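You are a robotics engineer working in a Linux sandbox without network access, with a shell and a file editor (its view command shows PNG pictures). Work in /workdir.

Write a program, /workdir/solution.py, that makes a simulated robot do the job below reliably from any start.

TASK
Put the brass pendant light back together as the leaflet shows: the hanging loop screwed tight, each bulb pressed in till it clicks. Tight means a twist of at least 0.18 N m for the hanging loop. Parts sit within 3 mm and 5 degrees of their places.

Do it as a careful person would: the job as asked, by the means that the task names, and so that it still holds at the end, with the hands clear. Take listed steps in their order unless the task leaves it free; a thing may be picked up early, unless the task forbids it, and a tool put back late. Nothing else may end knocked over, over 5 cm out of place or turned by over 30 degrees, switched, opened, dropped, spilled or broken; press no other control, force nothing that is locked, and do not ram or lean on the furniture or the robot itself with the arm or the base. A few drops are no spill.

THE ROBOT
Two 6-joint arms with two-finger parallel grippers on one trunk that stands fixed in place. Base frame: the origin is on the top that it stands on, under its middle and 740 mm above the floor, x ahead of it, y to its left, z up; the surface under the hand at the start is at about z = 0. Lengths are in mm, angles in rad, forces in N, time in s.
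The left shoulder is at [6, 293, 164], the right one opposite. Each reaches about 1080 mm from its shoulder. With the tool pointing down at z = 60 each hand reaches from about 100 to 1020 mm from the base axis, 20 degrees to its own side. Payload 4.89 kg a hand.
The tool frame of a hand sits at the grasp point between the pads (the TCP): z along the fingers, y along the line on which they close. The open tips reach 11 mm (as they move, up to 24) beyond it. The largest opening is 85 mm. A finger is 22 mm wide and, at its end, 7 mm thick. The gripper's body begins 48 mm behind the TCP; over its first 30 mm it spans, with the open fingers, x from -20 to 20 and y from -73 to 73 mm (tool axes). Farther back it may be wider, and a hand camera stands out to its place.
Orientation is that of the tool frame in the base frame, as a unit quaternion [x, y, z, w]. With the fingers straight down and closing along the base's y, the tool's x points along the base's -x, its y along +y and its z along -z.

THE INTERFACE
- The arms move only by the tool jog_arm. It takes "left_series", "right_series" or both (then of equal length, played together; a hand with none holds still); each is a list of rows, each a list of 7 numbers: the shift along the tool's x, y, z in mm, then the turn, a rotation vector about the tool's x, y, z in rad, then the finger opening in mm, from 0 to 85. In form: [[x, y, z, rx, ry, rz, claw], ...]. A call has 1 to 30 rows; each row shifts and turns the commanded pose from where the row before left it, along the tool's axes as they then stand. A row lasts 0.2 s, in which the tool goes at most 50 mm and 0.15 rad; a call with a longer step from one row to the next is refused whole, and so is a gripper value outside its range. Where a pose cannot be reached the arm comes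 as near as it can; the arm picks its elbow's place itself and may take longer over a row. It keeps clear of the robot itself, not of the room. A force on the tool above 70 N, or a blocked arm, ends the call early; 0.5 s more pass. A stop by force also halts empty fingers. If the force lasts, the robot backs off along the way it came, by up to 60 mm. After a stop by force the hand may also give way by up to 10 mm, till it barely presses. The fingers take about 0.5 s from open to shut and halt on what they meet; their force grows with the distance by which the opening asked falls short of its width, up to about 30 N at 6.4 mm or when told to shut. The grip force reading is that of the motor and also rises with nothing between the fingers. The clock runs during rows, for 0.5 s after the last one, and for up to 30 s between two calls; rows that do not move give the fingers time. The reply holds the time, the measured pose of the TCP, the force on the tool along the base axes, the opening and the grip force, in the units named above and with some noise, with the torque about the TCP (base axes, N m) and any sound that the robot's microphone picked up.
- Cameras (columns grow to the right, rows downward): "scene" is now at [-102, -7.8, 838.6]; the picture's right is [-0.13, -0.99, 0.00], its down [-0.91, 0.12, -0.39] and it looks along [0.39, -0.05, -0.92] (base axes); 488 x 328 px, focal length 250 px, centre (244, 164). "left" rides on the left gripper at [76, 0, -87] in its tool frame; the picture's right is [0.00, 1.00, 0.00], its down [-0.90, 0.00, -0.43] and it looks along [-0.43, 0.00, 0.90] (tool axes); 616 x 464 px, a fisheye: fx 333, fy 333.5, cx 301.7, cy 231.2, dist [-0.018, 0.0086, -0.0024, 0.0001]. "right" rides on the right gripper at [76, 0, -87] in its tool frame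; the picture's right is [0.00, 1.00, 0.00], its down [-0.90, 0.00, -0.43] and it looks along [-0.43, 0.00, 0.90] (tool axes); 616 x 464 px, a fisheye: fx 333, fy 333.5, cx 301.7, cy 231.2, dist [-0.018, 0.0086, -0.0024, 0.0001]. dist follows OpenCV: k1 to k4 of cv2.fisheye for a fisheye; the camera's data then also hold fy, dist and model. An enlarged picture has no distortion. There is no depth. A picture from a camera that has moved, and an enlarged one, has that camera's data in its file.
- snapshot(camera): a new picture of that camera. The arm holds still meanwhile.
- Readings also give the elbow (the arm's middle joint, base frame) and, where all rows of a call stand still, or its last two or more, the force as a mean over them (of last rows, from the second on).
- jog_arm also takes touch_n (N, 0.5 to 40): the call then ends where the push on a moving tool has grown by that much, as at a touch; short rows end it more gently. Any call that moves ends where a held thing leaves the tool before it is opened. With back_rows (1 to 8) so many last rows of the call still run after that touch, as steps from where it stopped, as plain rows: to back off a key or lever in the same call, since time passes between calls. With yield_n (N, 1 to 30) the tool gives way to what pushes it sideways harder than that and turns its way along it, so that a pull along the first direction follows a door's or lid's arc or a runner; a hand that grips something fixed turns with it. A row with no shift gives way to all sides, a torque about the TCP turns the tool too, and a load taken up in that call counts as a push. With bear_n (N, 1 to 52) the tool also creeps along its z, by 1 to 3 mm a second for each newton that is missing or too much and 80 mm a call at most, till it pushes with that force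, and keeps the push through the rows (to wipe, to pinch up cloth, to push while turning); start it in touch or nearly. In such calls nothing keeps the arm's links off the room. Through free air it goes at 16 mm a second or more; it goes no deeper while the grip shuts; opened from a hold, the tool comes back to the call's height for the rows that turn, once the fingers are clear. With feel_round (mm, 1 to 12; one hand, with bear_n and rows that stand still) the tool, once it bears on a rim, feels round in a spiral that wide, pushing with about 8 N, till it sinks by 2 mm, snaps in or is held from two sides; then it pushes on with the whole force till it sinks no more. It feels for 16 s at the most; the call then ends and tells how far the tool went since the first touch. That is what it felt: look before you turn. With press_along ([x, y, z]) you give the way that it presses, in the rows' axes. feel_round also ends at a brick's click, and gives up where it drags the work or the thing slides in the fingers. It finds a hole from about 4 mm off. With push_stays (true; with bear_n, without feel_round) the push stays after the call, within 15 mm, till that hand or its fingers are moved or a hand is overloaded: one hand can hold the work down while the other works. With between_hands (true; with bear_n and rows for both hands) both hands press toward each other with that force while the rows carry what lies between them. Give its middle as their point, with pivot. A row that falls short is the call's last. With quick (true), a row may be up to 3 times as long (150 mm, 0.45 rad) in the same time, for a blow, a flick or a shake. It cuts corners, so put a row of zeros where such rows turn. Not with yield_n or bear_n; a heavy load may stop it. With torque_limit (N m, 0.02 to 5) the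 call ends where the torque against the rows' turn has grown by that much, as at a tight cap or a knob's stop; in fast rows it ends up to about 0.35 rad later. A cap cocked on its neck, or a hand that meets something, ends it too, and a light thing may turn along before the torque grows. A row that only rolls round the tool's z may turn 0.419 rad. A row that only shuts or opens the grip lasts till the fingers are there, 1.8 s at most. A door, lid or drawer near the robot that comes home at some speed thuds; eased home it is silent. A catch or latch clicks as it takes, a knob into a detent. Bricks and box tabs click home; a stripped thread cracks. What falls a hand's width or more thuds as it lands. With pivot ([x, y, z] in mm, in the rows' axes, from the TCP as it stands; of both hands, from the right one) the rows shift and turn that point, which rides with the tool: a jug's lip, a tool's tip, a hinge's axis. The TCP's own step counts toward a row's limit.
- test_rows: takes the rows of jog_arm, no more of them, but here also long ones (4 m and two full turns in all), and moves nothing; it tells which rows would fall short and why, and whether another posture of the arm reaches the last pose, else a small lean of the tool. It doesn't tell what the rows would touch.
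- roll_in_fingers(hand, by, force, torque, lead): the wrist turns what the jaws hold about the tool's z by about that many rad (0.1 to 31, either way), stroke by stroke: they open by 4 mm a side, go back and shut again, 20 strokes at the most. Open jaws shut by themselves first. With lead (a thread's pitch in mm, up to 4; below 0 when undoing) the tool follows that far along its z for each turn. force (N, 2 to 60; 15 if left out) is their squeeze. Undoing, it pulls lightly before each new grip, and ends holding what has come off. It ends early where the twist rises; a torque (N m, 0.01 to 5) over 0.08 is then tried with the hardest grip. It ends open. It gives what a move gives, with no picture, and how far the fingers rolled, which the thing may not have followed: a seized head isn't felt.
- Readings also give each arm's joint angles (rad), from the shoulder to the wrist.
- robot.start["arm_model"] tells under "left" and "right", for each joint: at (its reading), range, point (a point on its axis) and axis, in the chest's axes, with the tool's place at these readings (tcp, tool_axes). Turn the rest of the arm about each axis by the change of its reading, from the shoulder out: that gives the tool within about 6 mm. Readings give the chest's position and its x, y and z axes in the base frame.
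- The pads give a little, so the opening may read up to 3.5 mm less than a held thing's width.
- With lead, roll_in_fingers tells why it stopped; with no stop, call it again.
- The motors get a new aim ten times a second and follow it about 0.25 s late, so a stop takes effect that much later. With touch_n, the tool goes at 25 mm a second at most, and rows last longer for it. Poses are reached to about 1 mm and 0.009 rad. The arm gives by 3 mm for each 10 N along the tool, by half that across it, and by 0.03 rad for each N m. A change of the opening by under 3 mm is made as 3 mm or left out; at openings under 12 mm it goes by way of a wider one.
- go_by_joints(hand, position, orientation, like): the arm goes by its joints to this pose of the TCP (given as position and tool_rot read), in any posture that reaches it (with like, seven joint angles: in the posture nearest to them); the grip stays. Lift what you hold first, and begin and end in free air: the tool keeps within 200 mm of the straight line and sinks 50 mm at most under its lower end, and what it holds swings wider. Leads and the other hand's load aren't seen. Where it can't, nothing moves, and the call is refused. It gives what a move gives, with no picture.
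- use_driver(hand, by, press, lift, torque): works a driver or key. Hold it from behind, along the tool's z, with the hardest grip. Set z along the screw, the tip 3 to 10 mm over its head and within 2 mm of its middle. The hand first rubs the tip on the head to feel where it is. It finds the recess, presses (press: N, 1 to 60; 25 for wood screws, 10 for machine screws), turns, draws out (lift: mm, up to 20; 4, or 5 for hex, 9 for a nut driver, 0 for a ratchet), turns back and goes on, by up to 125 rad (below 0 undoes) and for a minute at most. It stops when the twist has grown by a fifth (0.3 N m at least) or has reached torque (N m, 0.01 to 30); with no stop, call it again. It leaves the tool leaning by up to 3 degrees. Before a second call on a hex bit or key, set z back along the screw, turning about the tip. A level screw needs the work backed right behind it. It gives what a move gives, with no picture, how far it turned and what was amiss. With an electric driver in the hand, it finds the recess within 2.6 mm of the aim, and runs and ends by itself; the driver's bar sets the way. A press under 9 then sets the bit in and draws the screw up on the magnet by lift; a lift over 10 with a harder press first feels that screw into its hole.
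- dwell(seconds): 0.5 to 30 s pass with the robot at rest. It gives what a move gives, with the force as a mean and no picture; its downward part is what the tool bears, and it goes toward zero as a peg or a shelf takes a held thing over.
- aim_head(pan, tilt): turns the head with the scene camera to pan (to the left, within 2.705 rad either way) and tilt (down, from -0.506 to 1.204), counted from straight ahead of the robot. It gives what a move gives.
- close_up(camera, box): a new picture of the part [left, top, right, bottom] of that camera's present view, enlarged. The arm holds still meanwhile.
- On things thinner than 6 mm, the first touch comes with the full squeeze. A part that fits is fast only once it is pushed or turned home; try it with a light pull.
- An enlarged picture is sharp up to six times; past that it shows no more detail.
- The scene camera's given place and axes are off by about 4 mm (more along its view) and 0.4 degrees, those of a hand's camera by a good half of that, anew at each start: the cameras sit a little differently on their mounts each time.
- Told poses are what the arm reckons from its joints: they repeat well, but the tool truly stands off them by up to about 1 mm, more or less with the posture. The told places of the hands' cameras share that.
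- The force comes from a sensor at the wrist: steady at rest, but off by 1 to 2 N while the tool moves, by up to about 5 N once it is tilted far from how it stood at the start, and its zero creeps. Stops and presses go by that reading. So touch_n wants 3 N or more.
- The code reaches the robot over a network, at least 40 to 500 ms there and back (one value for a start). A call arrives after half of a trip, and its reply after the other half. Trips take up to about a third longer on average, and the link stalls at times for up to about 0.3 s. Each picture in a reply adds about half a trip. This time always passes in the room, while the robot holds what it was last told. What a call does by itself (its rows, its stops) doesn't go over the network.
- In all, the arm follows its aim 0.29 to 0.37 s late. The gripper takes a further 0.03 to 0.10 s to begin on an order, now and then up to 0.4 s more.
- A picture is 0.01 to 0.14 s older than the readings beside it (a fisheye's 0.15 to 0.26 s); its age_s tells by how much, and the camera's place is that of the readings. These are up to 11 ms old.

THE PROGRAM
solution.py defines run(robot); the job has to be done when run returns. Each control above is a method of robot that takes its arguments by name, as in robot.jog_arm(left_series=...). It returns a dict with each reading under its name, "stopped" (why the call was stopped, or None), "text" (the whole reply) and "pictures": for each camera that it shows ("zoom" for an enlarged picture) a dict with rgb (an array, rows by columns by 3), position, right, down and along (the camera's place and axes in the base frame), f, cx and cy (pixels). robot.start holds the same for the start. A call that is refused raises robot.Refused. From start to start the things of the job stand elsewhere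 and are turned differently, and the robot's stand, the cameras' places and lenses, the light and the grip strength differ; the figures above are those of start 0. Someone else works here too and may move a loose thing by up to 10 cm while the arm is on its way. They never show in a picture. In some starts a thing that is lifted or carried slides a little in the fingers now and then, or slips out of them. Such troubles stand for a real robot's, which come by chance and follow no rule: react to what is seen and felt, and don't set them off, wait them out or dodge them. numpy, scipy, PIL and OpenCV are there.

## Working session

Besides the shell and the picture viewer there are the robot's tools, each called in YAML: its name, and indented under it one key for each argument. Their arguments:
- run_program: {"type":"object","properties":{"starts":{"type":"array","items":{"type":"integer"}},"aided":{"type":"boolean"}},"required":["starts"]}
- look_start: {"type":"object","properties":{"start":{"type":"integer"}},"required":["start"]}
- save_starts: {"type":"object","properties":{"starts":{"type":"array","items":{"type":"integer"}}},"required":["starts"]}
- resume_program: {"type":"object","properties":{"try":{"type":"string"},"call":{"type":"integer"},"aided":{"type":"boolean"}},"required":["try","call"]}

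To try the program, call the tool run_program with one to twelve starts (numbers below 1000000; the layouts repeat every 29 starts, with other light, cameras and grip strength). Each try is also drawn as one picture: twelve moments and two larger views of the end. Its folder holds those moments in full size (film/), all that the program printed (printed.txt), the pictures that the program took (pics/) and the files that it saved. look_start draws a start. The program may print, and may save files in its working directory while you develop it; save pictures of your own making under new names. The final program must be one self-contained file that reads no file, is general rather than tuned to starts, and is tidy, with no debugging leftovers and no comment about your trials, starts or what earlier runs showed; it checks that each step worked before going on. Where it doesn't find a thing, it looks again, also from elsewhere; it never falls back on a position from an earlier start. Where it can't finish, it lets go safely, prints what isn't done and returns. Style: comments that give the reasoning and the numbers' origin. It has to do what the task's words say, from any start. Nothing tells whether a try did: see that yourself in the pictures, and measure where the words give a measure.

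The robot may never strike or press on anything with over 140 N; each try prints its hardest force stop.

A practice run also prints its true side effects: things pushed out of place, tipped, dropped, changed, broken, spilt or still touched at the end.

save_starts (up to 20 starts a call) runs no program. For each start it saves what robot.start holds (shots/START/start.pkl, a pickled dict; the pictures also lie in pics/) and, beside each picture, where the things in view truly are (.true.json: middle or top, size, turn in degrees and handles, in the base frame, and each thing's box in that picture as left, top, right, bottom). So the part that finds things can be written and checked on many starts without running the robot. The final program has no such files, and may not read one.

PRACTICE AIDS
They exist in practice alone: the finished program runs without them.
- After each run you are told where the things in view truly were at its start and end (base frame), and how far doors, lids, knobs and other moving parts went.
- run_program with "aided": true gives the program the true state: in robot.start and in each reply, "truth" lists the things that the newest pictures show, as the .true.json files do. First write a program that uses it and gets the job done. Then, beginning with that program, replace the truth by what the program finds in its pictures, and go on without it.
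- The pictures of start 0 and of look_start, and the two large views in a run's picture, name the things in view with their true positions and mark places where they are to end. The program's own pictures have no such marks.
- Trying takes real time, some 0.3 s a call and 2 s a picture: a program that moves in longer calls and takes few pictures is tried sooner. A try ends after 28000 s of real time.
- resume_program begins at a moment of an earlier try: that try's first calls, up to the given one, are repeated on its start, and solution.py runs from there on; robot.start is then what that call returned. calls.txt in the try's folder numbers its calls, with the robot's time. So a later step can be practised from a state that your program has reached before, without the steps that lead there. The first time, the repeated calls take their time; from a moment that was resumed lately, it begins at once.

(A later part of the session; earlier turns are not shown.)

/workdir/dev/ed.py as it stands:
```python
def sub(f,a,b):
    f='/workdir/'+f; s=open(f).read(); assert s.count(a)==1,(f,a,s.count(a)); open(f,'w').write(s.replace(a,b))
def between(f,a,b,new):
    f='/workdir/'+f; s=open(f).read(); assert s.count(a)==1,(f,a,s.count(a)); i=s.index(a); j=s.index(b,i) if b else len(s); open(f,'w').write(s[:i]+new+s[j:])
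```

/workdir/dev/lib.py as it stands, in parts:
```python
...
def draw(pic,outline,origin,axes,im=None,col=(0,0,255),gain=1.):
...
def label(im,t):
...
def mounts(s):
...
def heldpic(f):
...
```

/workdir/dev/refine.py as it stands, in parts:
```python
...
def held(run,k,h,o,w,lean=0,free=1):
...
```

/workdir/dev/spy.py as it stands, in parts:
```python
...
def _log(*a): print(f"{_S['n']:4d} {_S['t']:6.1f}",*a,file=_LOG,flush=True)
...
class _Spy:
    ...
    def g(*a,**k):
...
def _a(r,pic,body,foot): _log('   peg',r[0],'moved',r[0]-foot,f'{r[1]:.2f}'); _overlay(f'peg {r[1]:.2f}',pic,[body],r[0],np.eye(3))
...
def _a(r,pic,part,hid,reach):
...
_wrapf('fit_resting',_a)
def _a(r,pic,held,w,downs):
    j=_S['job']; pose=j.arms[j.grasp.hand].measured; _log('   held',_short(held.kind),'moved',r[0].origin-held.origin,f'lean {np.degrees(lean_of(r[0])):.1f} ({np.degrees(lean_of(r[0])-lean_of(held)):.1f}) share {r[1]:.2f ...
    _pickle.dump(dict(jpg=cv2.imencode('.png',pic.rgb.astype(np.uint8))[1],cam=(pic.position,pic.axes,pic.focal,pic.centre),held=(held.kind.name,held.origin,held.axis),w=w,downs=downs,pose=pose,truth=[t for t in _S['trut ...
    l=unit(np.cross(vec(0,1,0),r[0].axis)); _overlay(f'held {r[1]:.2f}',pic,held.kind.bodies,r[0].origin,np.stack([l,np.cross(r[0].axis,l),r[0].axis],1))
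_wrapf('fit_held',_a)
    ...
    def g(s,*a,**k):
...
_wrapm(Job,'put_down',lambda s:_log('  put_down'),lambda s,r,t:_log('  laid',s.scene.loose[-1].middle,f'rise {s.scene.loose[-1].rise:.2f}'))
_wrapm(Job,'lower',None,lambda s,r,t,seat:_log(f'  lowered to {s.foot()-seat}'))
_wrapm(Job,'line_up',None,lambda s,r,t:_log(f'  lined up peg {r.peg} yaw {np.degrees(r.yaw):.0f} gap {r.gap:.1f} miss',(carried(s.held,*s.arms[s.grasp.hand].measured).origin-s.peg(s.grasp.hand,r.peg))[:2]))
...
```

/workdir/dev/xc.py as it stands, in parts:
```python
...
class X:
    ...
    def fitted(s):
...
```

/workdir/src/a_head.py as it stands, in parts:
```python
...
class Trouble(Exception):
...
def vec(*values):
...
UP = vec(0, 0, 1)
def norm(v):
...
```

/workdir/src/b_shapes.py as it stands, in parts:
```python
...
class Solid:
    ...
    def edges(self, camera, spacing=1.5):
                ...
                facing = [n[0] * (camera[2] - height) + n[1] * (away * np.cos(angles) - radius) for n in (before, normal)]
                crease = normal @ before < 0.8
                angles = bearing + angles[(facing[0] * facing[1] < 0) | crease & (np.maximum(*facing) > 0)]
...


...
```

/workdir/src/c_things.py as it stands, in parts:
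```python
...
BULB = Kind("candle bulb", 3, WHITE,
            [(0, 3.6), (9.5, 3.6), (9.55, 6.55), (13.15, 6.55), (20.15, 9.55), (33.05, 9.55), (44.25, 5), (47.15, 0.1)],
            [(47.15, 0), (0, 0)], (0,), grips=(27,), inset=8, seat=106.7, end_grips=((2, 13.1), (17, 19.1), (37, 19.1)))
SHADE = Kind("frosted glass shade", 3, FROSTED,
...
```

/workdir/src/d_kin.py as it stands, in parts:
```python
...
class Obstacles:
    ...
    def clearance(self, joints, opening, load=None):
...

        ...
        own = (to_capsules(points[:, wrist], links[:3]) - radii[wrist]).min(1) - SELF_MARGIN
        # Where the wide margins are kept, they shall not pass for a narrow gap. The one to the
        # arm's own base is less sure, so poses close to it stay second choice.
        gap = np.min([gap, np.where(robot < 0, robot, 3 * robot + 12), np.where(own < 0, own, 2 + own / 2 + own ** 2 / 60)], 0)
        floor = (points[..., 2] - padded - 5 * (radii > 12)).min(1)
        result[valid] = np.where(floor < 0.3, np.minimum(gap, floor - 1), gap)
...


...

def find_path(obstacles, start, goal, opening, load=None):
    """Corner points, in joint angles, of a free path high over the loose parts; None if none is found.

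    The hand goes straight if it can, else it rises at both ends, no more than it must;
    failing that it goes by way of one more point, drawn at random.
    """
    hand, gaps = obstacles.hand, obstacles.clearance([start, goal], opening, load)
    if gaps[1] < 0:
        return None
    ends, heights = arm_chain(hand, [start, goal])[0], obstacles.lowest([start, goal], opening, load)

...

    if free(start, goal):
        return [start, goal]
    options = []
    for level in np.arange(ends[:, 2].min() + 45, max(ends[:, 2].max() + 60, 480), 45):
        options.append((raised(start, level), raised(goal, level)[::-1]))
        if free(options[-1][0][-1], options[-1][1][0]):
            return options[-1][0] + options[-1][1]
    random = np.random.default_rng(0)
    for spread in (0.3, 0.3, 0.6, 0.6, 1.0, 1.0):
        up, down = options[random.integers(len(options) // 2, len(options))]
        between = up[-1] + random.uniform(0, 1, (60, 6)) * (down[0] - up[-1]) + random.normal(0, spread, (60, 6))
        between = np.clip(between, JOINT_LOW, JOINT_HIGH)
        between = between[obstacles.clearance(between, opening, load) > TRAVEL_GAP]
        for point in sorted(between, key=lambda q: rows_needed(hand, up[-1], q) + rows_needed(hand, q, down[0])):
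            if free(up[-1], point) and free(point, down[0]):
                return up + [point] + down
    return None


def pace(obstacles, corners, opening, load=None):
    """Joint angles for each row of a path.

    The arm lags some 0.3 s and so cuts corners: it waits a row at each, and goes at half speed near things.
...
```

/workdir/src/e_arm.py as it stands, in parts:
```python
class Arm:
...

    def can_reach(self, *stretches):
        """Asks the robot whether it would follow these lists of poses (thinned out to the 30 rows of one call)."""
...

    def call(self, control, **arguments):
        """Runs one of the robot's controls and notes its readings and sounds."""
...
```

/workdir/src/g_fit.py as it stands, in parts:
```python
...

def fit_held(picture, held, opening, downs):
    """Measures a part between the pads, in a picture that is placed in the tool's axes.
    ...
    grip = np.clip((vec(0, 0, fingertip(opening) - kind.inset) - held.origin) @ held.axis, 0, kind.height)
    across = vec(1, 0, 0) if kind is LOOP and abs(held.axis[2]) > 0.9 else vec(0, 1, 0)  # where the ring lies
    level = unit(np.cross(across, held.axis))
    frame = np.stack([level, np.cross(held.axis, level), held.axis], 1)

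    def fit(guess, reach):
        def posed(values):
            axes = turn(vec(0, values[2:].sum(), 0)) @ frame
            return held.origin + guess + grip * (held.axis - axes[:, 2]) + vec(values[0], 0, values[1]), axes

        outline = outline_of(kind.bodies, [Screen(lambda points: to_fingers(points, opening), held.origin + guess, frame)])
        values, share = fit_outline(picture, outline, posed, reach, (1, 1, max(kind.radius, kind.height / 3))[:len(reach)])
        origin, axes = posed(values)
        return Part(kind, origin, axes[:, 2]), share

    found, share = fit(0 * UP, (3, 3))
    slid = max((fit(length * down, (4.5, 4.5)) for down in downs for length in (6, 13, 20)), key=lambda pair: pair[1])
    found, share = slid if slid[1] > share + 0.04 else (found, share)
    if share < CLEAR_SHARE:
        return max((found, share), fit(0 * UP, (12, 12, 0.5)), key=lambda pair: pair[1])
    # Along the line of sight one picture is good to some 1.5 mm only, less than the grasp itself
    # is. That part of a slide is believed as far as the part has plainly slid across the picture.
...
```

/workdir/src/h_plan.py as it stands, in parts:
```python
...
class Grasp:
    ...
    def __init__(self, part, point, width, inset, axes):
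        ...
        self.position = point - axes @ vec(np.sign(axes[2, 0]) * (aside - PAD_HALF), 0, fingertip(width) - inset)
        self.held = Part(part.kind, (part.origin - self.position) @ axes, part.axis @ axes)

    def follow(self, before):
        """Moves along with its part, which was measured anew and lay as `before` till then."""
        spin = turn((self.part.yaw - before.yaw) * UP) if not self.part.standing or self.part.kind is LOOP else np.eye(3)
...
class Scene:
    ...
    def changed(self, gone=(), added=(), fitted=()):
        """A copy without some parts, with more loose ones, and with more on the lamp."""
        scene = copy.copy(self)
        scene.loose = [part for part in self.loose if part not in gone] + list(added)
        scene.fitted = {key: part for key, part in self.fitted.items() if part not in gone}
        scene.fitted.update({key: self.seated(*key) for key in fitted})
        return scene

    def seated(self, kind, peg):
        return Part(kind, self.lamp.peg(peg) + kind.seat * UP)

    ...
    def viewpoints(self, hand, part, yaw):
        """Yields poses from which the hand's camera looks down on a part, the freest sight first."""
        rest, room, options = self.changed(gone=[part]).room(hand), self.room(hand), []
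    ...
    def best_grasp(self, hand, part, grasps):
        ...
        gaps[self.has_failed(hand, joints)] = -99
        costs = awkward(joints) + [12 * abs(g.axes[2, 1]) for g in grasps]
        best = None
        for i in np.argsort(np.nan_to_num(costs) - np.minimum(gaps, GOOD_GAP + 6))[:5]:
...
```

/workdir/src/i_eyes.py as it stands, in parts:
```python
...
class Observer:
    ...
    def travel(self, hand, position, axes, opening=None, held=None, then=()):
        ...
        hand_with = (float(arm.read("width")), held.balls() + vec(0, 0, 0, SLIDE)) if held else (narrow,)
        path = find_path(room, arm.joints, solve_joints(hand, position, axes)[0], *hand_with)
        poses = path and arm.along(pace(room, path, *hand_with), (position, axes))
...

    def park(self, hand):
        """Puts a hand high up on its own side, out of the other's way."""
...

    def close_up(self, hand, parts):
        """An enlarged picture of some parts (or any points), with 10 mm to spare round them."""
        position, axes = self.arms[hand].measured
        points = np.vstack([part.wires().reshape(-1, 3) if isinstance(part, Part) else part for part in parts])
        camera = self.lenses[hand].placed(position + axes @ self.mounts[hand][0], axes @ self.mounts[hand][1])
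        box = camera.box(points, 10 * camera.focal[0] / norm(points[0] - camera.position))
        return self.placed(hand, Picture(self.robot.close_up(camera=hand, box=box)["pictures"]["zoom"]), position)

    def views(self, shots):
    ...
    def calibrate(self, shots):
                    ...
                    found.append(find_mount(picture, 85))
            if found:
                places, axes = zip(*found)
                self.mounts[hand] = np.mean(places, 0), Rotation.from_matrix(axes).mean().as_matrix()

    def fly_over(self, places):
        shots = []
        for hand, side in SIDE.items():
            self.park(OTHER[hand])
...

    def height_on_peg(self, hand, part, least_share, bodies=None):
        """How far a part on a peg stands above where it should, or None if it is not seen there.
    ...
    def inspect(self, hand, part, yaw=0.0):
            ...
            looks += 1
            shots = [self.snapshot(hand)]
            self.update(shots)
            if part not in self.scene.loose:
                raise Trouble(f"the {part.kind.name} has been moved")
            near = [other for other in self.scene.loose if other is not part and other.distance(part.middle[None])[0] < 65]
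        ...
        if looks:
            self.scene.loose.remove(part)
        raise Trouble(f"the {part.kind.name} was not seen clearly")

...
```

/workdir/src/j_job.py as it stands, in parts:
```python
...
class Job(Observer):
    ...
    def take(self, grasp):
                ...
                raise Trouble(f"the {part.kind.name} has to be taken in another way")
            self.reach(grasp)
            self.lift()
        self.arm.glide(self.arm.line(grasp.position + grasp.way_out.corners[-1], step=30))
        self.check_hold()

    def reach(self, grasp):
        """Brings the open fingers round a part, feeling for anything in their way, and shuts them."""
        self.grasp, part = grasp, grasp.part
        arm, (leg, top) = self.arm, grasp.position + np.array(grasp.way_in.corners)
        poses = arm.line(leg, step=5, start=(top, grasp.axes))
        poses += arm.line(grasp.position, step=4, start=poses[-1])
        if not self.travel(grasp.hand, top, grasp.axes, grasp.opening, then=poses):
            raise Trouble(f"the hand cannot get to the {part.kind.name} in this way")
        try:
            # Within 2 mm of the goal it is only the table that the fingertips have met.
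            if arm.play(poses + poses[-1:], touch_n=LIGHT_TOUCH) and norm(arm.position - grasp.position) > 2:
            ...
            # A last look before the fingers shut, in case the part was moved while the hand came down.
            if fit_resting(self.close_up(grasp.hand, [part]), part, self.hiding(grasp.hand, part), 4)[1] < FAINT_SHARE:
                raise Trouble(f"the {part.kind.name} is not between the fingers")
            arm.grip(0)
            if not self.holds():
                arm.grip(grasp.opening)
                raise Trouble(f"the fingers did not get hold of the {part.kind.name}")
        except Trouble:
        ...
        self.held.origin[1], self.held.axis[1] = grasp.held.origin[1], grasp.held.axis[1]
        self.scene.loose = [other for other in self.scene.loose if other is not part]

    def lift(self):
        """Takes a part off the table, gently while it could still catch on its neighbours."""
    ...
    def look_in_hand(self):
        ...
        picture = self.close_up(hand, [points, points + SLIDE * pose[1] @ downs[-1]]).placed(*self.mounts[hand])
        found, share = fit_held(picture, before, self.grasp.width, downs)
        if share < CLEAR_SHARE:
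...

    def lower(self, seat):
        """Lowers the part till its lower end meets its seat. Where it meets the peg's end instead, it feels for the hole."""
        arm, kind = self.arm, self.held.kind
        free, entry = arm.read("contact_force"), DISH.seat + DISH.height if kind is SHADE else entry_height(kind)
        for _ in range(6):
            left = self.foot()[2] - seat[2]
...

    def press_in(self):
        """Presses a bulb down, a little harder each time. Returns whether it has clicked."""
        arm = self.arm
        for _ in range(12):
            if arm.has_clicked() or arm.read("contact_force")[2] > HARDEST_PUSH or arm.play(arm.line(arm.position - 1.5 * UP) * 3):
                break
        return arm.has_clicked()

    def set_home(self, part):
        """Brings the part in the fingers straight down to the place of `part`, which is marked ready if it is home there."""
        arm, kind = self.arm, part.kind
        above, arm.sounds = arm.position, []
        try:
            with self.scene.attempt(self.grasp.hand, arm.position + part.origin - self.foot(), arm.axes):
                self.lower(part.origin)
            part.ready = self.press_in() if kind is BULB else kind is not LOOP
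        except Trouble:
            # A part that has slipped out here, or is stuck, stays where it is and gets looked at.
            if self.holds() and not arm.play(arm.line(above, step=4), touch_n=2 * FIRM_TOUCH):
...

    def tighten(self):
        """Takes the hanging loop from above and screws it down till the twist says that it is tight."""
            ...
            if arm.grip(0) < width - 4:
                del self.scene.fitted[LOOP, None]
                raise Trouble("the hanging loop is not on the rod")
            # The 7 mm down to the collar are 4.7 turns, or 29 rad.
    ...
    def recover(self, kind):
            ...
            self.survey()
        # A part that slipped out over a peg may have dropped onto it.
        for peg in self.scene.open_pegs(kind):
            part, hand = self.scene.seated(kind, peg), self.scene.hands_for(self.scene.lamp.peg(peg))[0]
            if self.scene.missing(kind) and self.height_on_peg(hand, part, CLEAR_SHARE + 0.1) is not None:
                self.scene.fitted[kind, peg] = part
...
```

```bash
cd /workdir/dev; cat > e1.py <<'EOF'
from ed import *
# 1 calibration
sub('src/i_eyes.py','''            if found:
                places, axes = zip(*found)
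                self.mounts[hand] = np.mean(places, 0), Rotation.from_matrix(axes).mean().as_matrix()
''','''            if found:
                # A busy background can mislead one picture, so only those that agree are averaged.
                places, axes = map(np.array, zip(*found))
                apart = norm(places[:, None] - places)
                agreed = apart[apart.sum(1).argmin()] < 1
                self.mounts[hand] = places[agreed].mean(0), Rotation.from_matrix(axes[agreed]).mean().as_matrix()
''')
# 3 bulb
sub('src/c_things.py','''[(0, 3.6), (9.5, 3.6), (9.55, 6.55), (13.15, 6.55), (20.15, 9.55), (33.05, 9.55), (44.25, 5), (47.15, 0.1)],
            [(47.15, 0), (0, 0)]''','''[(0, 3.4), (1, 4.4), (9.5, 4.4), (9.55, 6.55), (13.1, 6.55), (20.1, 9.55), (33.2, 9.55), (44.4, 5.1), (47.3, 0.1)],
            [(47.3, 0), (0, 0)]''')
# 4 ring direction
sub('src/h_plan.py','''        self.held = Part(part.kind, (part.origin - self.position) @ axes, part.axis @ axes)

''','''        self.held = Part(part.kind, (part.origin - self.position) @ axes, part.axis @ axes)
        self.across = axes_about(part.axis)[:, 1] @ axes  # where the loop's ring lies, in the tool's axes

''')
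sub('src/g_fit.py','def fit_held(picture, held, opening, downs):','def fit_held(picture, held, across, opening, downs):')
sub('src/g_fit.py','''    across = vec(1, 0, 0) if kind is LOOP and abs(held.axis[2]) > 0.9 else vec(0, 1, 0)  # where the ring lies
''','')
sub('src/j_job.py','fit_held(picture, before, self.grasp.width, downs)','fit_held(picture, before, self.grasp.across, self.grasp.width, downs)')
sub('dev/spy.py','def _a(r,pic,held,w,downs):','def _a(r,pic,held,across,w,downs):')
sub('dev/spy.py','w=w,downs=downs,','w=w,downs=downs,across=across,')
sub('dev/spy.py','l=unit(np.cross(vec(0,1,0),r[0].axis));','l=unit(np.cross(across,r[0].axis));')
# 7 paths
sub('src/d_kin.py','''        gap = np.min([gap, np.where(robot < 0, robot, 3 * robot + 12), np.where(own < 0, own, 2 + own / 2 + own ** 2 / 60)], 0)
''','''        gap = np.min([gap] + [np.where(spare < 0, spare, 2 + spare / 2 + spare ** 2 / 60) for spare in (robot, own)], 0)
''')
sub('src/d_kin.py','''        # Where the wide margins are kept, they shall not pass for a narrow gap. The one to the
        # arm's own base is less sure, so poses close to it stay second choice.
''','''        # Where these wide margins are kept, they shall not pass for too narrow a gap. But the
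        # robot's own limits are known only roughly, so poses close to them stay second choice.
''')
sub('src/d_kin.py','''def find_path(obstacles, start, goal, opening, load=None):
    """Corner points, in joint angles, of a free path high over the loose parts; None if none is found.

    The hand goes straight if it can, else it rises at both ends, no more than it must;
    failing that it goes by way of one more point, drawn at random.
''','''def find_paths(obstacles, start, goal, opening, load=None):
    """Yields the corner points, in joint angles, of free paths high over the loose parts.

    The first goes straight if it can. The next rise at both ends, higher and higher;
    the last go by way of one more point, drawn at random.
''')
sub('src/d_kin.py','''    if gaps[1] < 0:
        return None
''','''    if gaps[1] < 0:
        return
''')
between('src/d_kin.py','''    if free(start, goal):
        return [start, goal]''','''

def pace''','''    if free(start, goal):
        yield [start, goal]
    options, yielded = [], -np.inf
    for level in np.arange(ends[:, 2].min() + 45, max(ends[:, 2].max() + 60, 480), 45):
        options.append((raised(start, level), raised(goal, level)[::-1]))
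        if level > yielded + 150 and free(options[-1][0][-1], options[-1][1][0]):
            yielded = level
            yield options[-1][0] + options[-1][1]
    random = np.random.default_rng(0)
    for spread in (0.3, 0.3, 0.6, 0.6, 0.6, 1.0, 1.0, 1.0):
        up, down = options[random.integers(len(options))]
        between = up[-1] + random.uniform(0, 1, (60, 6)) * (down[0] - up[-1]) + random.normal(0, spread, (60, 6))
        between = np.clip(between, JOINT_LOW, JOINT_HIGH)
        between = between[obstacles.clearance(between, opening, load) > TRAVEL_GAP]
        for point in sorted(between, key=lambda q: rows_needed(hand, up[-1], q) + rows_needed(hand, q, down[0])):
            if free(up[-1], point) and free(point, down[0]):
                yield up + [point] + down
                break
''')
between('src/e_arm.py','    def can_reach(self','    def call(self','''    def first_short(self, *stretches):
        """Asks the robot whether it would follow these lists of poses, thinned out to the 30 rows of one call.

        Returns the first pose that it would not reach, or None.
        """
        stretches = [poses for poses in stretches if len(poses)]
        poses = [poses[i] for poses in stretches
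                 for i in np.unique(np.linspace(len(poses) - 1, 0, 30 // len(stretches)).round().astype(int))]
        try:
            reply = self.robot.test_rows(**{f"{self.hand}_series": self.rows(poses, [self.opening] * len(poses))})
        except self.robot.Refused:
            return poses[0]
        row = re.search(r"fall short\\D*(\\d+)", reply["text"])
        return row and poses[int(row[1]) - 1]

''')
between('src/i_eyes.py','        path = find_path(room','    def park','''        for path in find_paths(room, arm.joints, solve_joints(hand, position, axes)[0], *hand_with):
            poses = arm.along(pace(room, path, *hand_with), (position, axes))
            short = arm.first_short(poses, then)
            if short is None:
                # The fingers open only once the hand is there; the still rows let it settle for a picture.
                arm.glide(poses + poses[-1:], [narrow] * (len(poses) - 2) + [opening] * 3)
                return True
            if any(norm(short[0] - place) < 1 for place, _ in [poses[-1], *then]):
                break  # another path would not help
        return False

''')
sub('src/h_plan.py','''        costs = awkward(joints) + [12 * abs(g.axes[2, 1]) for g in grasps]
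''','''        # Each failure of this hand makes the other one a better choice.
        costs = awkward(joints) + [12 * abs(g.axes[2, 1]) for g in grasps] + 3 * sum(side == hand for side, _ in self.failed)
''')
sub('src/h_plan.py','"""Yields poses from which the hand','"""Poses from which the hand')
# 8
sub('src/i_eyes.py','''            shots = [self.snapshot(hand)]
            self.update(shots)
            if part not in self.scene.loose:
''','''            shots, known = [self.snapshot(hand)], self.scene.loose
            self.update(shots)
            # One view can miss a part far off. Unless it was found elsewhere, it counts till its own turn.
            for other in known:
                if other is not part and other not in self.scene.loose and self.scene.missing(other.kind):
                    self.scene.loose.append(other)
            if part not in self.scene.loose:
''')
EOF
python3 e1.py; grep -h "test_rows" ../runs/*/log.txt | grep -o "fall short: row [0-9]*" | sort | uniq -c | sort -k5n | head -5; grep -rh "would fall short" ../runs/*/printed.txt | head -3 | cut -c1-200; grep -n "find_path\|can_reach" *.py ../src/* | cut -c1-120
```

```text
      5 fall short: row 2
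      1 fall short: row 3
      1 fall short: row 4
      7 fall short: row 8
      1 fall short: row 14
{'stopped': None, 'text': 'left hand would fall short: row 3, 4 (row 3: joint 6 at its end (1 is at the shoulder); short by 1.0 mm and 1.658 rad; no clear posture reaches the last pose from here)', 'l
e1.py:40:sub('src/d_kin.py','''def find_path(obstacles, start, goal, opening, load=None):
e1.py:45:''','''def find_paths(obstacles, start, goal, opening, load=None):
e1.py:78:between('src/e_arm.py','    def can_reach(self','    def call(self','''    def first_short(self, *stretches):
e1.py:94:between('src/i_eyes.py','        path = find_path(room','    def park','''        for path in find_paths(room, 
s4.py:5:path=find_path(room,q0,q1,g.width,g.held.balls())
xc.py:29:        path=None if np.isnan(q).any() else find_path(s.obs(h),a.joints,q,max(w,float(a.read('width'))),s.load[
xc.py:78:            path=find_path(ob,a.joints,q,85)
xc.py:81:            if not a.can_reach(poses): print('robot refuses',b,u,d,fl); continue
../src/d_kin.py:212:def find_paths(obstacles, start, goal, opening, load=None):
../src/i_eyes.py:35:        for path in find_paths(room, arm.joints, solve_joints(hand, position, axes)[0], *hand_with):
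```

```bash
cd /workdir/dev; grep -h "test_rows" ../runs/*/log.txt | grep -o "fall short: row [0-9, ]*" | awk '{print $4,$NF}' | sort | uniq -c
```

```text
      1 14 14
      2 2, 22
      1 2, 24
      1 2, 30
      1 2, 8
      1 24, 25
      1 25, 29
      1 26, 29
      1 3, 30
      1 4, 10
      7 8 8
```

```bash
cd /workdir/dev; cat > e2.py <<'EOF'
from ed import *
sub('src/h_plan.py','''    def seated(self, kind, peg):
''','''    def forget(self, part):
        self.loose = [other for other in self.loose if other is not part]
        self.fitted = {key: other for key, other in self.fitted.items() if other is not part}

    def seated(self, kind, peg):
''')
between('src/h_plan.py','''        scene = copy.copy(self)
        scene.loose = [part for part in self.loose if part not in gone]''','''    def forget''','''        scene = copy.copy(self)
        scene.loose = [part for part in self.loose if part not in gone] + list(added)
        scene.fitted = {key: part for key, part in self.fitted.items() if part not in gone}
        scene.fitted.update({key: self.seated(*key) for key in fitted})
        return scene

''')
sub('src/i_eyes.py','''    def close_up(self, hand, parts):
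        """An enlarged picture of some parts (or any points), with 10 mm to spare round them."""
        position, axes = self.arms[hand].measured
        points = np.vstack([part.wires().reshape(-1, 3) if isinstance(part, Part) else part for part in parts])
        camera = self.lenses[hand].placed(position + axes @ self.mounts[hand][0], axes @ self.mounts[hand][1])
        box = camera.box(points, 10 * camera.focal[0] / norm(points[0] - camera.position))
        return self.placed(hand, Picture(self.robot.close_up(camera=hand, box=box)["pictures"]["zoom"]), position)
''','''    def camera(self, hand):
        """A hand's camera where it is now."""
        position, axes = self.arms[hand].measured
        return self.lenses[hand].placed(position + axes @ self.mounts[hand][0], axes @ self.mounts[hand][1])

    def close_up(self, hand, parts):
        """An enlarged picture of some parts (or any points), with 10 mm to spare round them."""
        points = np.vstack([part.wires().reshape(-1, 3) if isinstance(part, Part) else part for part in parts])
        camera = self.camera(hand)
        box = camera.box(points, 10 * camera.focal[0] / norm(points[0] - camera.position))
        picture = Picture(self.robot.close_up(camera=hand, box=box)["pictures"]["zoom"])
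        return self.placed(hand, picture, self.arms[hand].read("position"))
''')
sub('src/i_eyes.py','''    def height_on_peg(self''','''    def is_gone(self, hand, part):
        """Whether a loose part's place is well in sight of this hand's camera, and the part is not there."""
        frame, hiding = axes_about(part.axis), self.hiding(hand, part)
        eye = (self.camera(hand).position - part.origin) @ frame
        whole, seen = (len(outline_of(part.kind.bodies, screens)(eye)[0]) for screens in ([], [Screen(hiding, part.origin, frame)]))
        return seen > 0.35 * whole and fit_resting(self.close_up(hand, [part]), part, hiding, 4)[1] < FAINT_SHARE

    def height_on_peg(self''')
sub('src/i_eyes.py','''            self.scene.loose.remove(part)
''','''            self.scene.forget(part)
''')
sub('src/j_job.py','''            if fit_resting(self.close_up(grasp.hand, [part]), part, self.hiding(grasp.hand, part), 4)[1] < FAINT_SHARE:
                raise Trouble(f"the {part.kind.name} is not between the fingers")
            arm.grip(0)
            if not self.holds():
                arm.grip(grasp.opening)
''','''            if part in self.scene.loose and self.is_gone(grasp.hand, part):
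                raise Trouble(f"the {part.kind.name} is not between the fingers")
            arm.grip(0)
            if not self.holds():
                arm.grip(grasp.opening)
                self.scene.forget(part)
''')
between('src/j_job.py','    def press_in(self):','    def set_home','''    def press_in(self):
        """Presses a bulb down, a little harder each time. Returns whether it is fast."""
        arm = self.arm
        unloaded = arm.measured[0]
        for _ in range(12):
            if arm.has_clicked() or arm.read("contact_force")[2] > HARDEST_PUSH or arm.play(arm.line(arm.position - 1.5 * UP) * 3):
                break
        if arm.has_clicked():
            return True
        # A bulb that went in earlier does not click again, but it holds against a light pull.
        for height in np.arange(0, 7, 1.5):
            arm.play(arm.line(unloaded + height * UP, step=3) + [(unloaded + height * UP, arm.axes)] * 3)
            if arm.read("contact_force")[2] < self.free_force[2] - LIGHT_TOUCH:
                return True
        arm.play(arm.line(unloaded, step=2), touch_n=LIGHT_TOUCH)
        return False

''')
sub('src/j_job.py','''        free, entry = arm.read("contact_force"), DISH.seat + DISH.height if kind is SHADE else entry_height(kind)
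''','''        entry = DISH.seat + DISH.height if kind is SHADE else entry_height(kind)
''')
sub('src/j_job.py','def lower(self, seat):','def lower(self, seat, free):')
sub('src/j_job.py','''"""Lowers the part till its lower end meets its seat. Where it meets the peg's end instead, it feels for the hole."""''',
'''"""Lowers the part till its lower end meets its seat. Where it meets the peg's end instead, it feels for the hole.

        free: the force reading with the part in free air
        """''')
sub('src/j_job.py','def press_in(self):','def press_in(self, free):')
sub('src/j_job.py','self.free_force[2]','free[2]')
sub('src/j_job.py','''        above, arm.sounds = arm.position, []
''','''        above, arm.sounds = arm.position, []
''')
between('src/j_job.py','    def set_home(self','    def tighten','''    def set_home(self, part, free):
        """Brings the part in the fingers straight down to the place of `part`, which is marked ready if it is home there."""
        arm, kind = self.arm, part.kind
        above, arm.sounds = arm.position, []
        try:
            with self.scene.attempt(self.grasp.hand, arm.position + part.origin - self.foot(), arm.axes):
                self.lower(part.origin, free)
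            part.ready = self.press_in(free) if kind is BULB else kind is not LOOP
        except Trouble:
            # A part that has slipped out here, or is stuck, stays where it is and gets looked at.
            if self.holds() and not arm.play(arm.line(above, step=4), touch_n=2 * FIRM_TOUCH):
                raise

    def fit(self):
        """Brings the part in the fingers onto a peg, lets go of it there, and sees that it stays."""
        hand, kind = self.grasp.hand, self.held.kind
        placing = self.line_up()
        facing = np.cross(self.arm.axes @ self.grasp.across, UP)
        part = Part(kind, self.peg(hand, placing.peg) + kind.seat * UP, unit(UP + 1e-4 * facing))
        self.set_home(part, self.arm.read("contact_force"))
        self.scene.fitted[kind, placing.peg] = part
        self.let_go(placing.way_off, self.grasp.width + RELEASE)
        # The loop is tried with the fingers next, and a bulb that is fast needs no more proof.
        if kind is not LOOP and not (kind is BULB and part.ready):
            felt_home, part.ready = part.ready, False
            height = self.height_on_peg(hand, part, FAINT_SHARE)
            part.ready = felt_home and height is not None and height < 4
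            part.origin[2] += max(height or 0, 0) * (not part.ready)

    def press_home(self, kind, peg):
        """Takes hold again of a part that may not be home on its peg, and presses it down."""
        part = self.scene.fitted[kind, peg]
        grasp = self.scene.grasp_in_place(part)
        self.park(OTHER[grasp.hand])
        with self.scene.attempt(grasp.hand, grasp.position, grasp.axes):
            free = self.reach(grasp)
        part.origin[2] = kind.seat
        try:
            self.set_home(part, free)
        finally:
            self.let_go(grasp.way_in, grasp.opening)

''')
sub('src/j_job.py','''        """Brings the open fingers round a part, feeling for anything in their way, and shuts them."""
''','''        """Brings the open fingers round a part, feeling for anything in their way, and shuts them.

        Returns the force reading in free air.
        """
''')
sub('src/j_job.py','''            raise Trouble(f"the hand cannot get to the {part.kind.name} in this way")
''','''            raise Trouble(f"the hand cannot get to the {part.kind.name} in this way")
        free = arm.read("contact_force")
''')
sub('src/j_job.py','''        self.scene.loose = [other for other in self.scene.loose if other is not part]

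''','''        return free

''')
sub('src/j_job.py','''            self.reach(grasp)
            self.lift()
''','''            self.reach(grasp)
            self.scene.forget(part)
            self.lift()
''')
sub('src/j_job.py','''                del self.scene.fitted[LOOP, None]
''','''                self.scene.forget(loop)
''')
sub('src/j_job.py','''        # A part that slipped out over a peg may have dropped onto it.
''','''        # A part that slipped out over a peg may have dropped onto it; the fingers will tell for sure.
''')
sub('src/j_job.py','self.height_on_peg(hand, part, CLEAR_SHARE + 0.1)','self.height_on_peg(hand, part, CLEAR_SHARE - 0.05)')
sub('dev/spy.py',"lambda s,r,t,seat:_log(f'  lowered","lambda s,r,t,seat,free:_log(f'  lowered")
EOF
python3 e2.py; cd /workdir; python3 - <<'EOF'
import sys; sys.path.insert(0,'dev')
from lib import *
print(sample(np.zeros((5,5,3),np.float32),np.zeros((7,0,2))).shape)
EOF
cat dev/p1.py; cat dev/par.sh
```

```text
(7, 0, 3)
from lib import *
for s in map(int,sys.argv[1:]):
    sc=truth_scene(s); t=time.time(); o=[]; n=0
    try:
        for kind in LEAFLET_ORDER:
            while sc.open_pegs(kind):
                g,on=sc.next_move(kind); p=g.part; rest=sc.changed(gone=[p]); n+=1
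                if n>30: raise Trouble('endless')
                if on:
                    pl=rest.placings(g.hand,g.held,g.width)[0]; sc=rest.changed(fitted=[(kind,pl.peg)])
                    if g.merit<15 or g.gap<3.5 or kind is LOOP: o.append(f"{short(kind)}:{g.hand[0]}{np.degrees(lean_of(g.held)):.0f}m{g.merit:.0f}g{g.gap:.0f}p{pl.gap:.0f}")
                else:
                    l=rest.good_laying(g,g.held); sc=rest.changed(added=[l[2]])
                    o.append(f"[{short(kind)}>{short(p.kind)} {g.hand[0]} w{g.width:.0f} t{np.degrees(np.arccos(-g.axes[2,2])):.0f} g{g.gap:.1f} by{norm(l[2].middle-p.middle):.0f}]")
    except Trouble as e: o.append(f'**{e}**')
    print(s,*o,f'{time.time()-t:.0f}s',flush=True)
#!/bin/bash
# par.sh script args...: splits the args over two processes
s=$1; shift; a=(); b=(); i=0; for x in "$@"; do if ((i++%2)); then b+=($x); else a+=($x); fi; done
cd /workdir/dev; timeout 560 python3 $s ${a[@]} > /tmp/o1 2>&1 & timeout 560 python3 $s ${b[@]} > /tmp/o2 2>&1; wait; cat /tmp/o1 /tmp/o2
```

```bash
cd /workdir/dev; python3 - <<'EOF'
from ed import *
sub('src/j_job.py','''            part.ready = felt_home and height is not None and height < 4
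            part.origin[2] += max(height or 0, 0) * (not part.ready)
''','''            if height is not None and height > 4:
                part.origin[2] += height
            elif height is not None:
                part.ready = felt_home
''')
EOF
cat > h1.py <<'EOF'
from lib import *
for r in sys.argv[1:]:
    for f in sorted(glob.glob(f'/workdir/runs/{r}/h*.pkl')):
        p,h,d=heldpic(f)
        if os.environ.get('K') and short(h.kind) not in os.environ['K']: continue
        g,s=fit_held(p,h,d.get('across',vec(0,1,0)),d['w'],d['downs'])
        e=(d['true']-g.middle) if d['true'] is not None else None
        print(r,f[-8:-4],short(h.kind),f'lean {np.degrees(lean_of(h)):.0f} share {s:.2f} moved',g.origin-h.origin,'err',e,flush=True)
EOF
K=bulb,loop ./par.sh h1.py 021_start9 021_start11 021_start13 021_start22 021_start16 021_start23
```

```text
021_start9 0107 loop lean 77 share 0.38 moved [0.08 0.   0.03] err [-0.7   0.08  1.04]
021_start9 0342 bulb lean -60 share 0.36 moved [-0.36  0.   -0.25] err [ 0.95  0.01 -0.57]
021_start9 0362 bulb lean -60 share 0.35 moved [-0.04  0.    0.01] err [0.42 0.37 0.01]
021_start9 0382 bulb lean 75 share 0.45 moved [-0.04  0.    0.07] err [ 0.62  0.02 -0.31]
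021_start13 0076 bulb lean -105 share 0.41 moved [0.39 0.   0.31] err [-0.08  0.89  0.03]
021_start13 0078 bulb lean -105 share 0.43 moved [-0.22  0.   -0.13] err [-0.06  0.89  0.01]
021_start13 0143 loop lean -107 share 0.37 moved [0.42 0.   0.22] err [0.66 0.85 0.09]
021_start13 0301 bulb lean -90 share 0.42 moved [-0.31  0.    0.2 ] err [0.47 0.88 0.31]
021_start13 0324 bulb lean -60 share 0.32 moved [-0.96  0.   -0.57] err [ 0.77 -0.37 -0.27]
021_start13 0347 bulb lean 45 share 0.33 moved [0.2  0.   0.18] err [ 0.15 -0.13  0.64]
021_start11 0062 bulb lean -120 share 0.40 moved [0.23 0.   0.15] err [ 0.41 -0.06 -0.07]
021_start11 0128 loop lean -107 share 0.40 moved [0.11 0.   0.06] err [0.67 0.2  1.25]
021_start11 0289 bulb lean -90 share 0.49 moved [0.24 0.   0.18] err [ 0.36  0.1  -0.58]
021_start11 0310 bulb lean -90 share 0.45 moved [0.07 0.   0.05] err [ 0.05 -0.24  0.3 ]
021_start11 0336 bulb lean -90 share 0.46 moved [-0.2   0.    0.06] err [0.54 0.28 0.27]
021_start22 0108 loop lean 107 share 0.30 moved [-1.8  0.   2.4] err [-0.43  0.15 -1.66]
021_start22 0111 loop lean 107 share 0.30 moved [-0.02  0.    0.09] err [ 0.46  0.05 -1.45]
021_start22 0167 loop lean 62 share 0.32 moved [0.19 0.   1.39] err [-0.51  0.28 -1.  ]
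021_start22 0331 bulb lean 45 share 0.55 moved [0.54 0.   0.44] err [-0.24 -0.39  0.93]
021_start22 0360 bulb lean -105 share 0.34 moved [-0.46  0.    0.36] err [ 0.48  0.9  -0.44]
021_start22 0362 bulb lean -105 share 0.42 moved [-8.79  0.    8.44] err [ 8.94  0.9  -8.46]
021_start22 0364 bulb lean -105 share 0.41 moved [-8.84  0.    8.51] err [ 9.02  0.9  -8.53]
021_start22 0366 bulb lean -105 share 0.40 moved [0.07 0.   0.06] err [ 8.89  0.9  -8.5 ]
021_start22 0387 bulb lean -90 share 0.45 moved [-2.36  0.    2.31] err [ 2.92  0.06 -2.01]
021_start22 0409 bulb lean -105 share 0.42 moved [-0.53  0.   -0.  ] err [ 1.21 -0.03 -0.28]
021_start23 0105 loop lean 62 share 0.46 moved [-0.42  0.   -0.38] err [-0.96 -0.1  -0.64]
```

```bash
cd /workdir/dev; cat > h2.py <<'EOF'
from lib import *
ims=[]
for a in sys.argv[1:]:
    r,n=a.split('/'); p,h,d=heldpic(f'/workdir/runs/{r}/h{int(n):04d}.pkl'); ac=d.get('across',vec(0,1,0))
    g,s=fit_held(p,h,ac,d['w'],d['downs'])
    l=unit(np.cross(ac,h.axis)); F=np.stack([l,np.cross(h.axis,l),h.axis],1)
    ol=lambda o:outline_of(h.kind.bodies,[Screen(lambda P:to_fingers(P,d['w']),o,F)])
    im=draw(p,ol(g.origin),g.origin,F)
    if d['true'] is not None:
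        o=d['true']-h.axis*h.kind.height/2; im=draw(p,ol(o),o,F,im,(0,255,0))
    ims.append(label(im,f'{a} {s:.2f}'))
cv2.imwrite('/tmp/m.png',np.vstack([np.hstack([cv2.resize(i,(520,520)) for i in (ims+[ims[0]*0]*3)[k:k+3]]) for k in range(0,len(ims),3)]))
EOF
python3 h2.py 021_start22/362 021_start22/387 021_start13/324 021_start13/347 021_start9/342 021_start9/107
```

```text
(no output)
```

View /tmp/m.png

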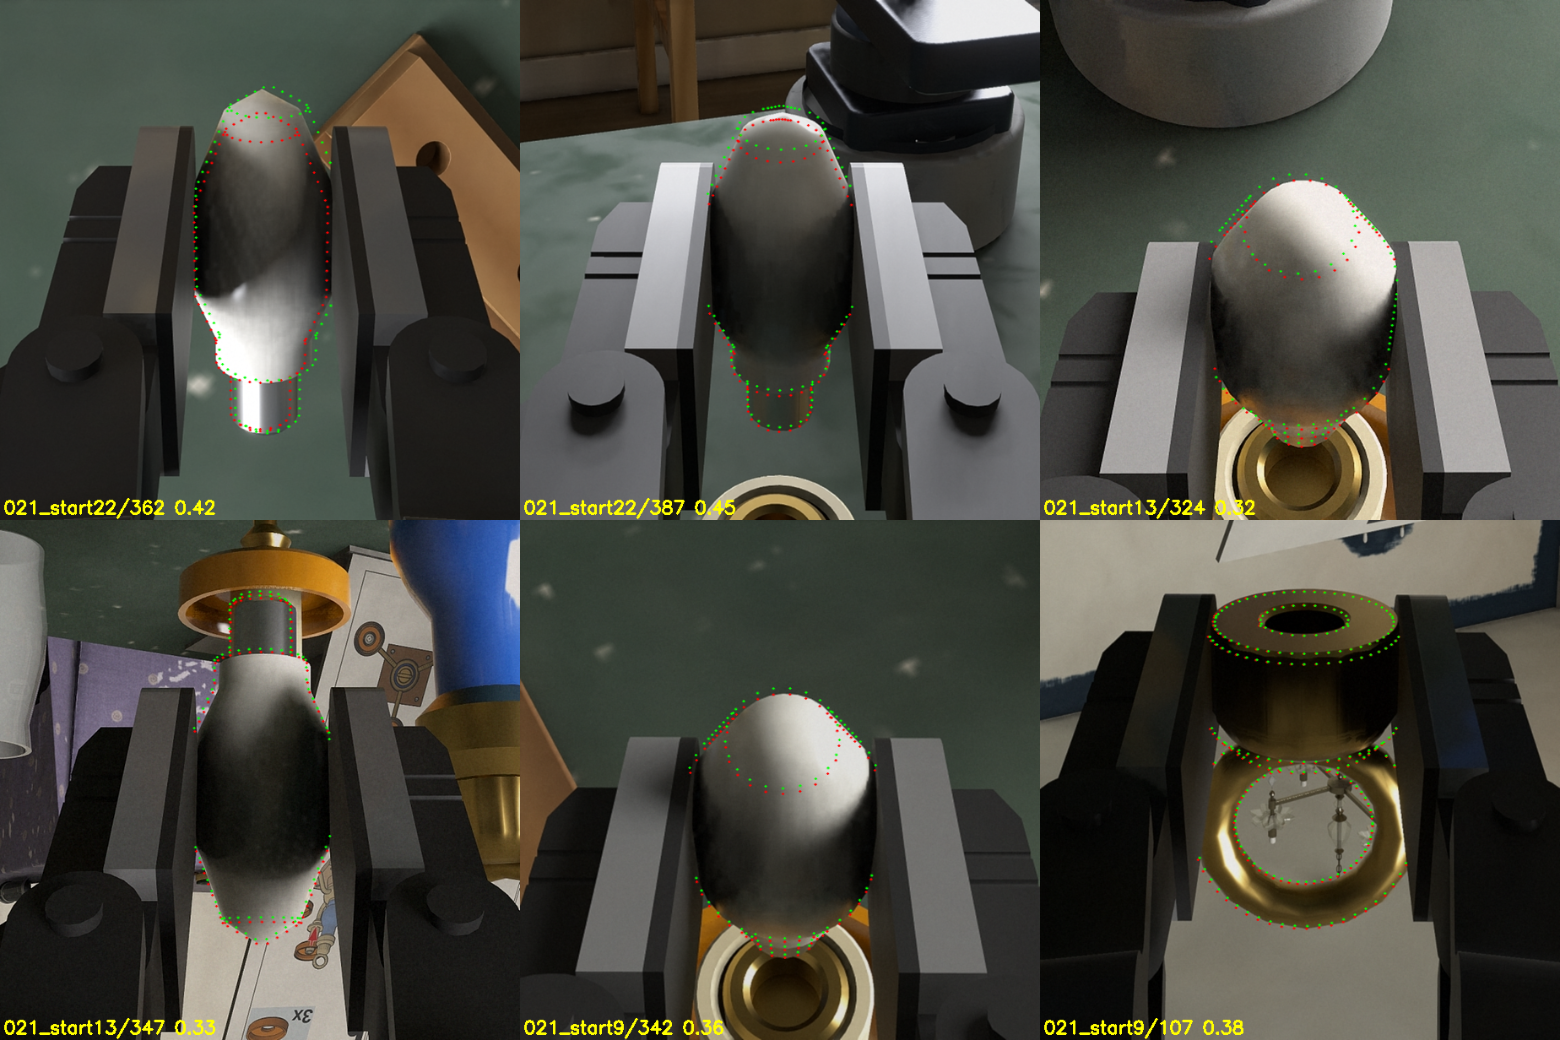

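```bash
cd /workdir/dev; ./par.sh h1.py 021_start9 021_start11 021_start13 021_start22 021_start16 021_start23 020_start0 020_start1 2>&1 | grep -v Trace > /tmp/h_before; python3 - <<'EOF'
from ed import *
sub('src/b_shapes.py','normal @ before < 0.8','normal @ before < 0.75')
between('src/g_fit.py','    def fit(guess, reach):','    # Along the line of sight','''    def fit(guess, reach):
        def posed(values):
            axes = turn(vec(0, values[3:].sum(), 0)) @ frame
            return held.origin + guess + grip * (held.axis - axes[:, 2]) + values[:3], axes

        outline = outline_of(kind.bodies, [Screen(lambda points: to_fingers(points, opening), held.origin + guess, frame)])
        values, share = fit_outline(picture, outline, posed, reach, (1, 1, 1, max(kind.radius, kind.height / 3))[:len(reach)])
        origin, axes = posed(values)
        return Part(kind, origin - (0, values[1], 0), axes[:, 2]), share  # the play along y is only the camera's error

    found, share = fit(0 * UP, (3, 1, 3))
    slid = max((fit(length * down, (4, 1, 4)) for down in downs for length in (6, 13, 20)), key=lambda pair: pair[1])
    found, share = slid if slid[1] > share + 0.04 else (found, share)
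    if share < CLEAR_SHARE:
        return max((found, share), fit(0 * UP, (12, 0, 12, 0.5)), key=lambda pair: pair[1])
''')
EOF
time ./par.sh h1.py 021_start9 021_start11 021_start13 021_start22 021_start16 021_start23  > /tmp/h_after; cat > h3.py <<'EOF'
import re,sys,numpy as np
def rd(f):
    o={}
    for l in open(f):
        m=re.match(r'(\S+ \d+) (\w+) lean (\S+) share (\S+) moved \[(.*?)\] err \[(.*?)\]',l)
        if m: o[m[1]]=(m[2],m[3],float(m[4]),np.array(m[5].split(),float),np.array(m[6].split(),float))
    return o
a,b=rd(sys.argv[1]),rd(sys.argv[2])
for k in sorted(set(v[0] for v in b.values())):
    for n,d in(('a',a),('b',b)):
        v=[d[x] for x in b if x in a and d[x][0]==k]; s=[x[2] for x in v]; e=[np.linalg.norm(x[4][[0,2]]) for x in v]
        print(k,n,len(v),'share min %.2f med %.2f'%(min(s),np.median(s)),'err med %.2f max %.2f'%(np.median(e),max(e)))
for x in b:
    if x in a and (np.linalg.norm(b[x][4][[0,2]])>1.8 or b[x][2]<.36): print(x,a[x],b[x][2:])
EOF
python3 h3.py /tmp/h_before /tmp/h_after
```

```text
bulb a 19 share min 0.32 med 0.42 err med 0.68 max 12.41
bulb b 19 share min 0.40 med 0.61 err med 0.64 max 12.30
collar a 5 share min 0.40 med 0.48 err med 0.60 max 0.92
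collar b 5 share min 0.66 med 0.70 err med 0.59 max 0.93
column a 5 share min 0.52 med 0.56 err med 0.65 max 0.94
column b 5 share min 0.58 med 0.66 err med 0.69 max 0.95
dish a 15 share min 0.52 med 0.57 err med 0.51 max 1.08
dish b 15 share min 0.70 med 0.73 err med 0.51 max 1.09
loop a 7 share min 0.30 med 0.37 err med 1.25 max 1.71
loop b 7 share min 0.35 med 0.39 err med 1.40 max 2.44
shade a 13 share min 0.40 med 0.47 err med 0.62 max 1.33
shade b 13 share min 0.42 med 0.53 err med 0.64 max 1.34
sleeve a 13 share min 0.36 med 0.42 err med 0.92 max 2.26
sleeve b 13 share min 0.46 med 0.56 err med 0.75 max 1.43
021_start9 0107 ('loop', '77', 0.38, array([0.08, 0.  , 0.03]), array([-0.7 ,  0.08,  1.04])) (0.42, array([ 0.38,  0.  , -0.62]), array([-1.01,  0.08,  1.69]))
021_start22 0108 ('loop', '107', 0.3, array([-1.8,  0. ,  2.4]), array([-0.43,  0.15, -1.66])) (0.39, array([-0.68, -0.  , -1.13]), array([-1.55,  0.15,  1.88]))
021_start22 0111 ('loop', '107', 0.3, array([-0.02,  0.  ,  0.09]), array([ 0.46,  0.05, -1.45])) (0.37, array([ 1.01, -0.  , -3.19]), array([-0.57,  0.05,  1.83]))
021_start22 0167 ('loop', '62', 0.32, array([0.19, 0.  , 1.39]), array([-0.51,  0.28, -1.  ])) (0.35, array([0.17, 0.  , 0.26]), array([-0.5 ,  0.28,  0.13]))
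021_start22 0366 ('bulb', '-105', 0.4, array([0.07, 0.  , 0.06]), array([ 8.89,  0.9 , -8.5 ])) (0.4, array([0.09, 0.  , 0.08]), array([ 8.87,  0.9 , -8.52]))
real	0m52.057s
user	1m27.828s
sys	0m3.233s
```

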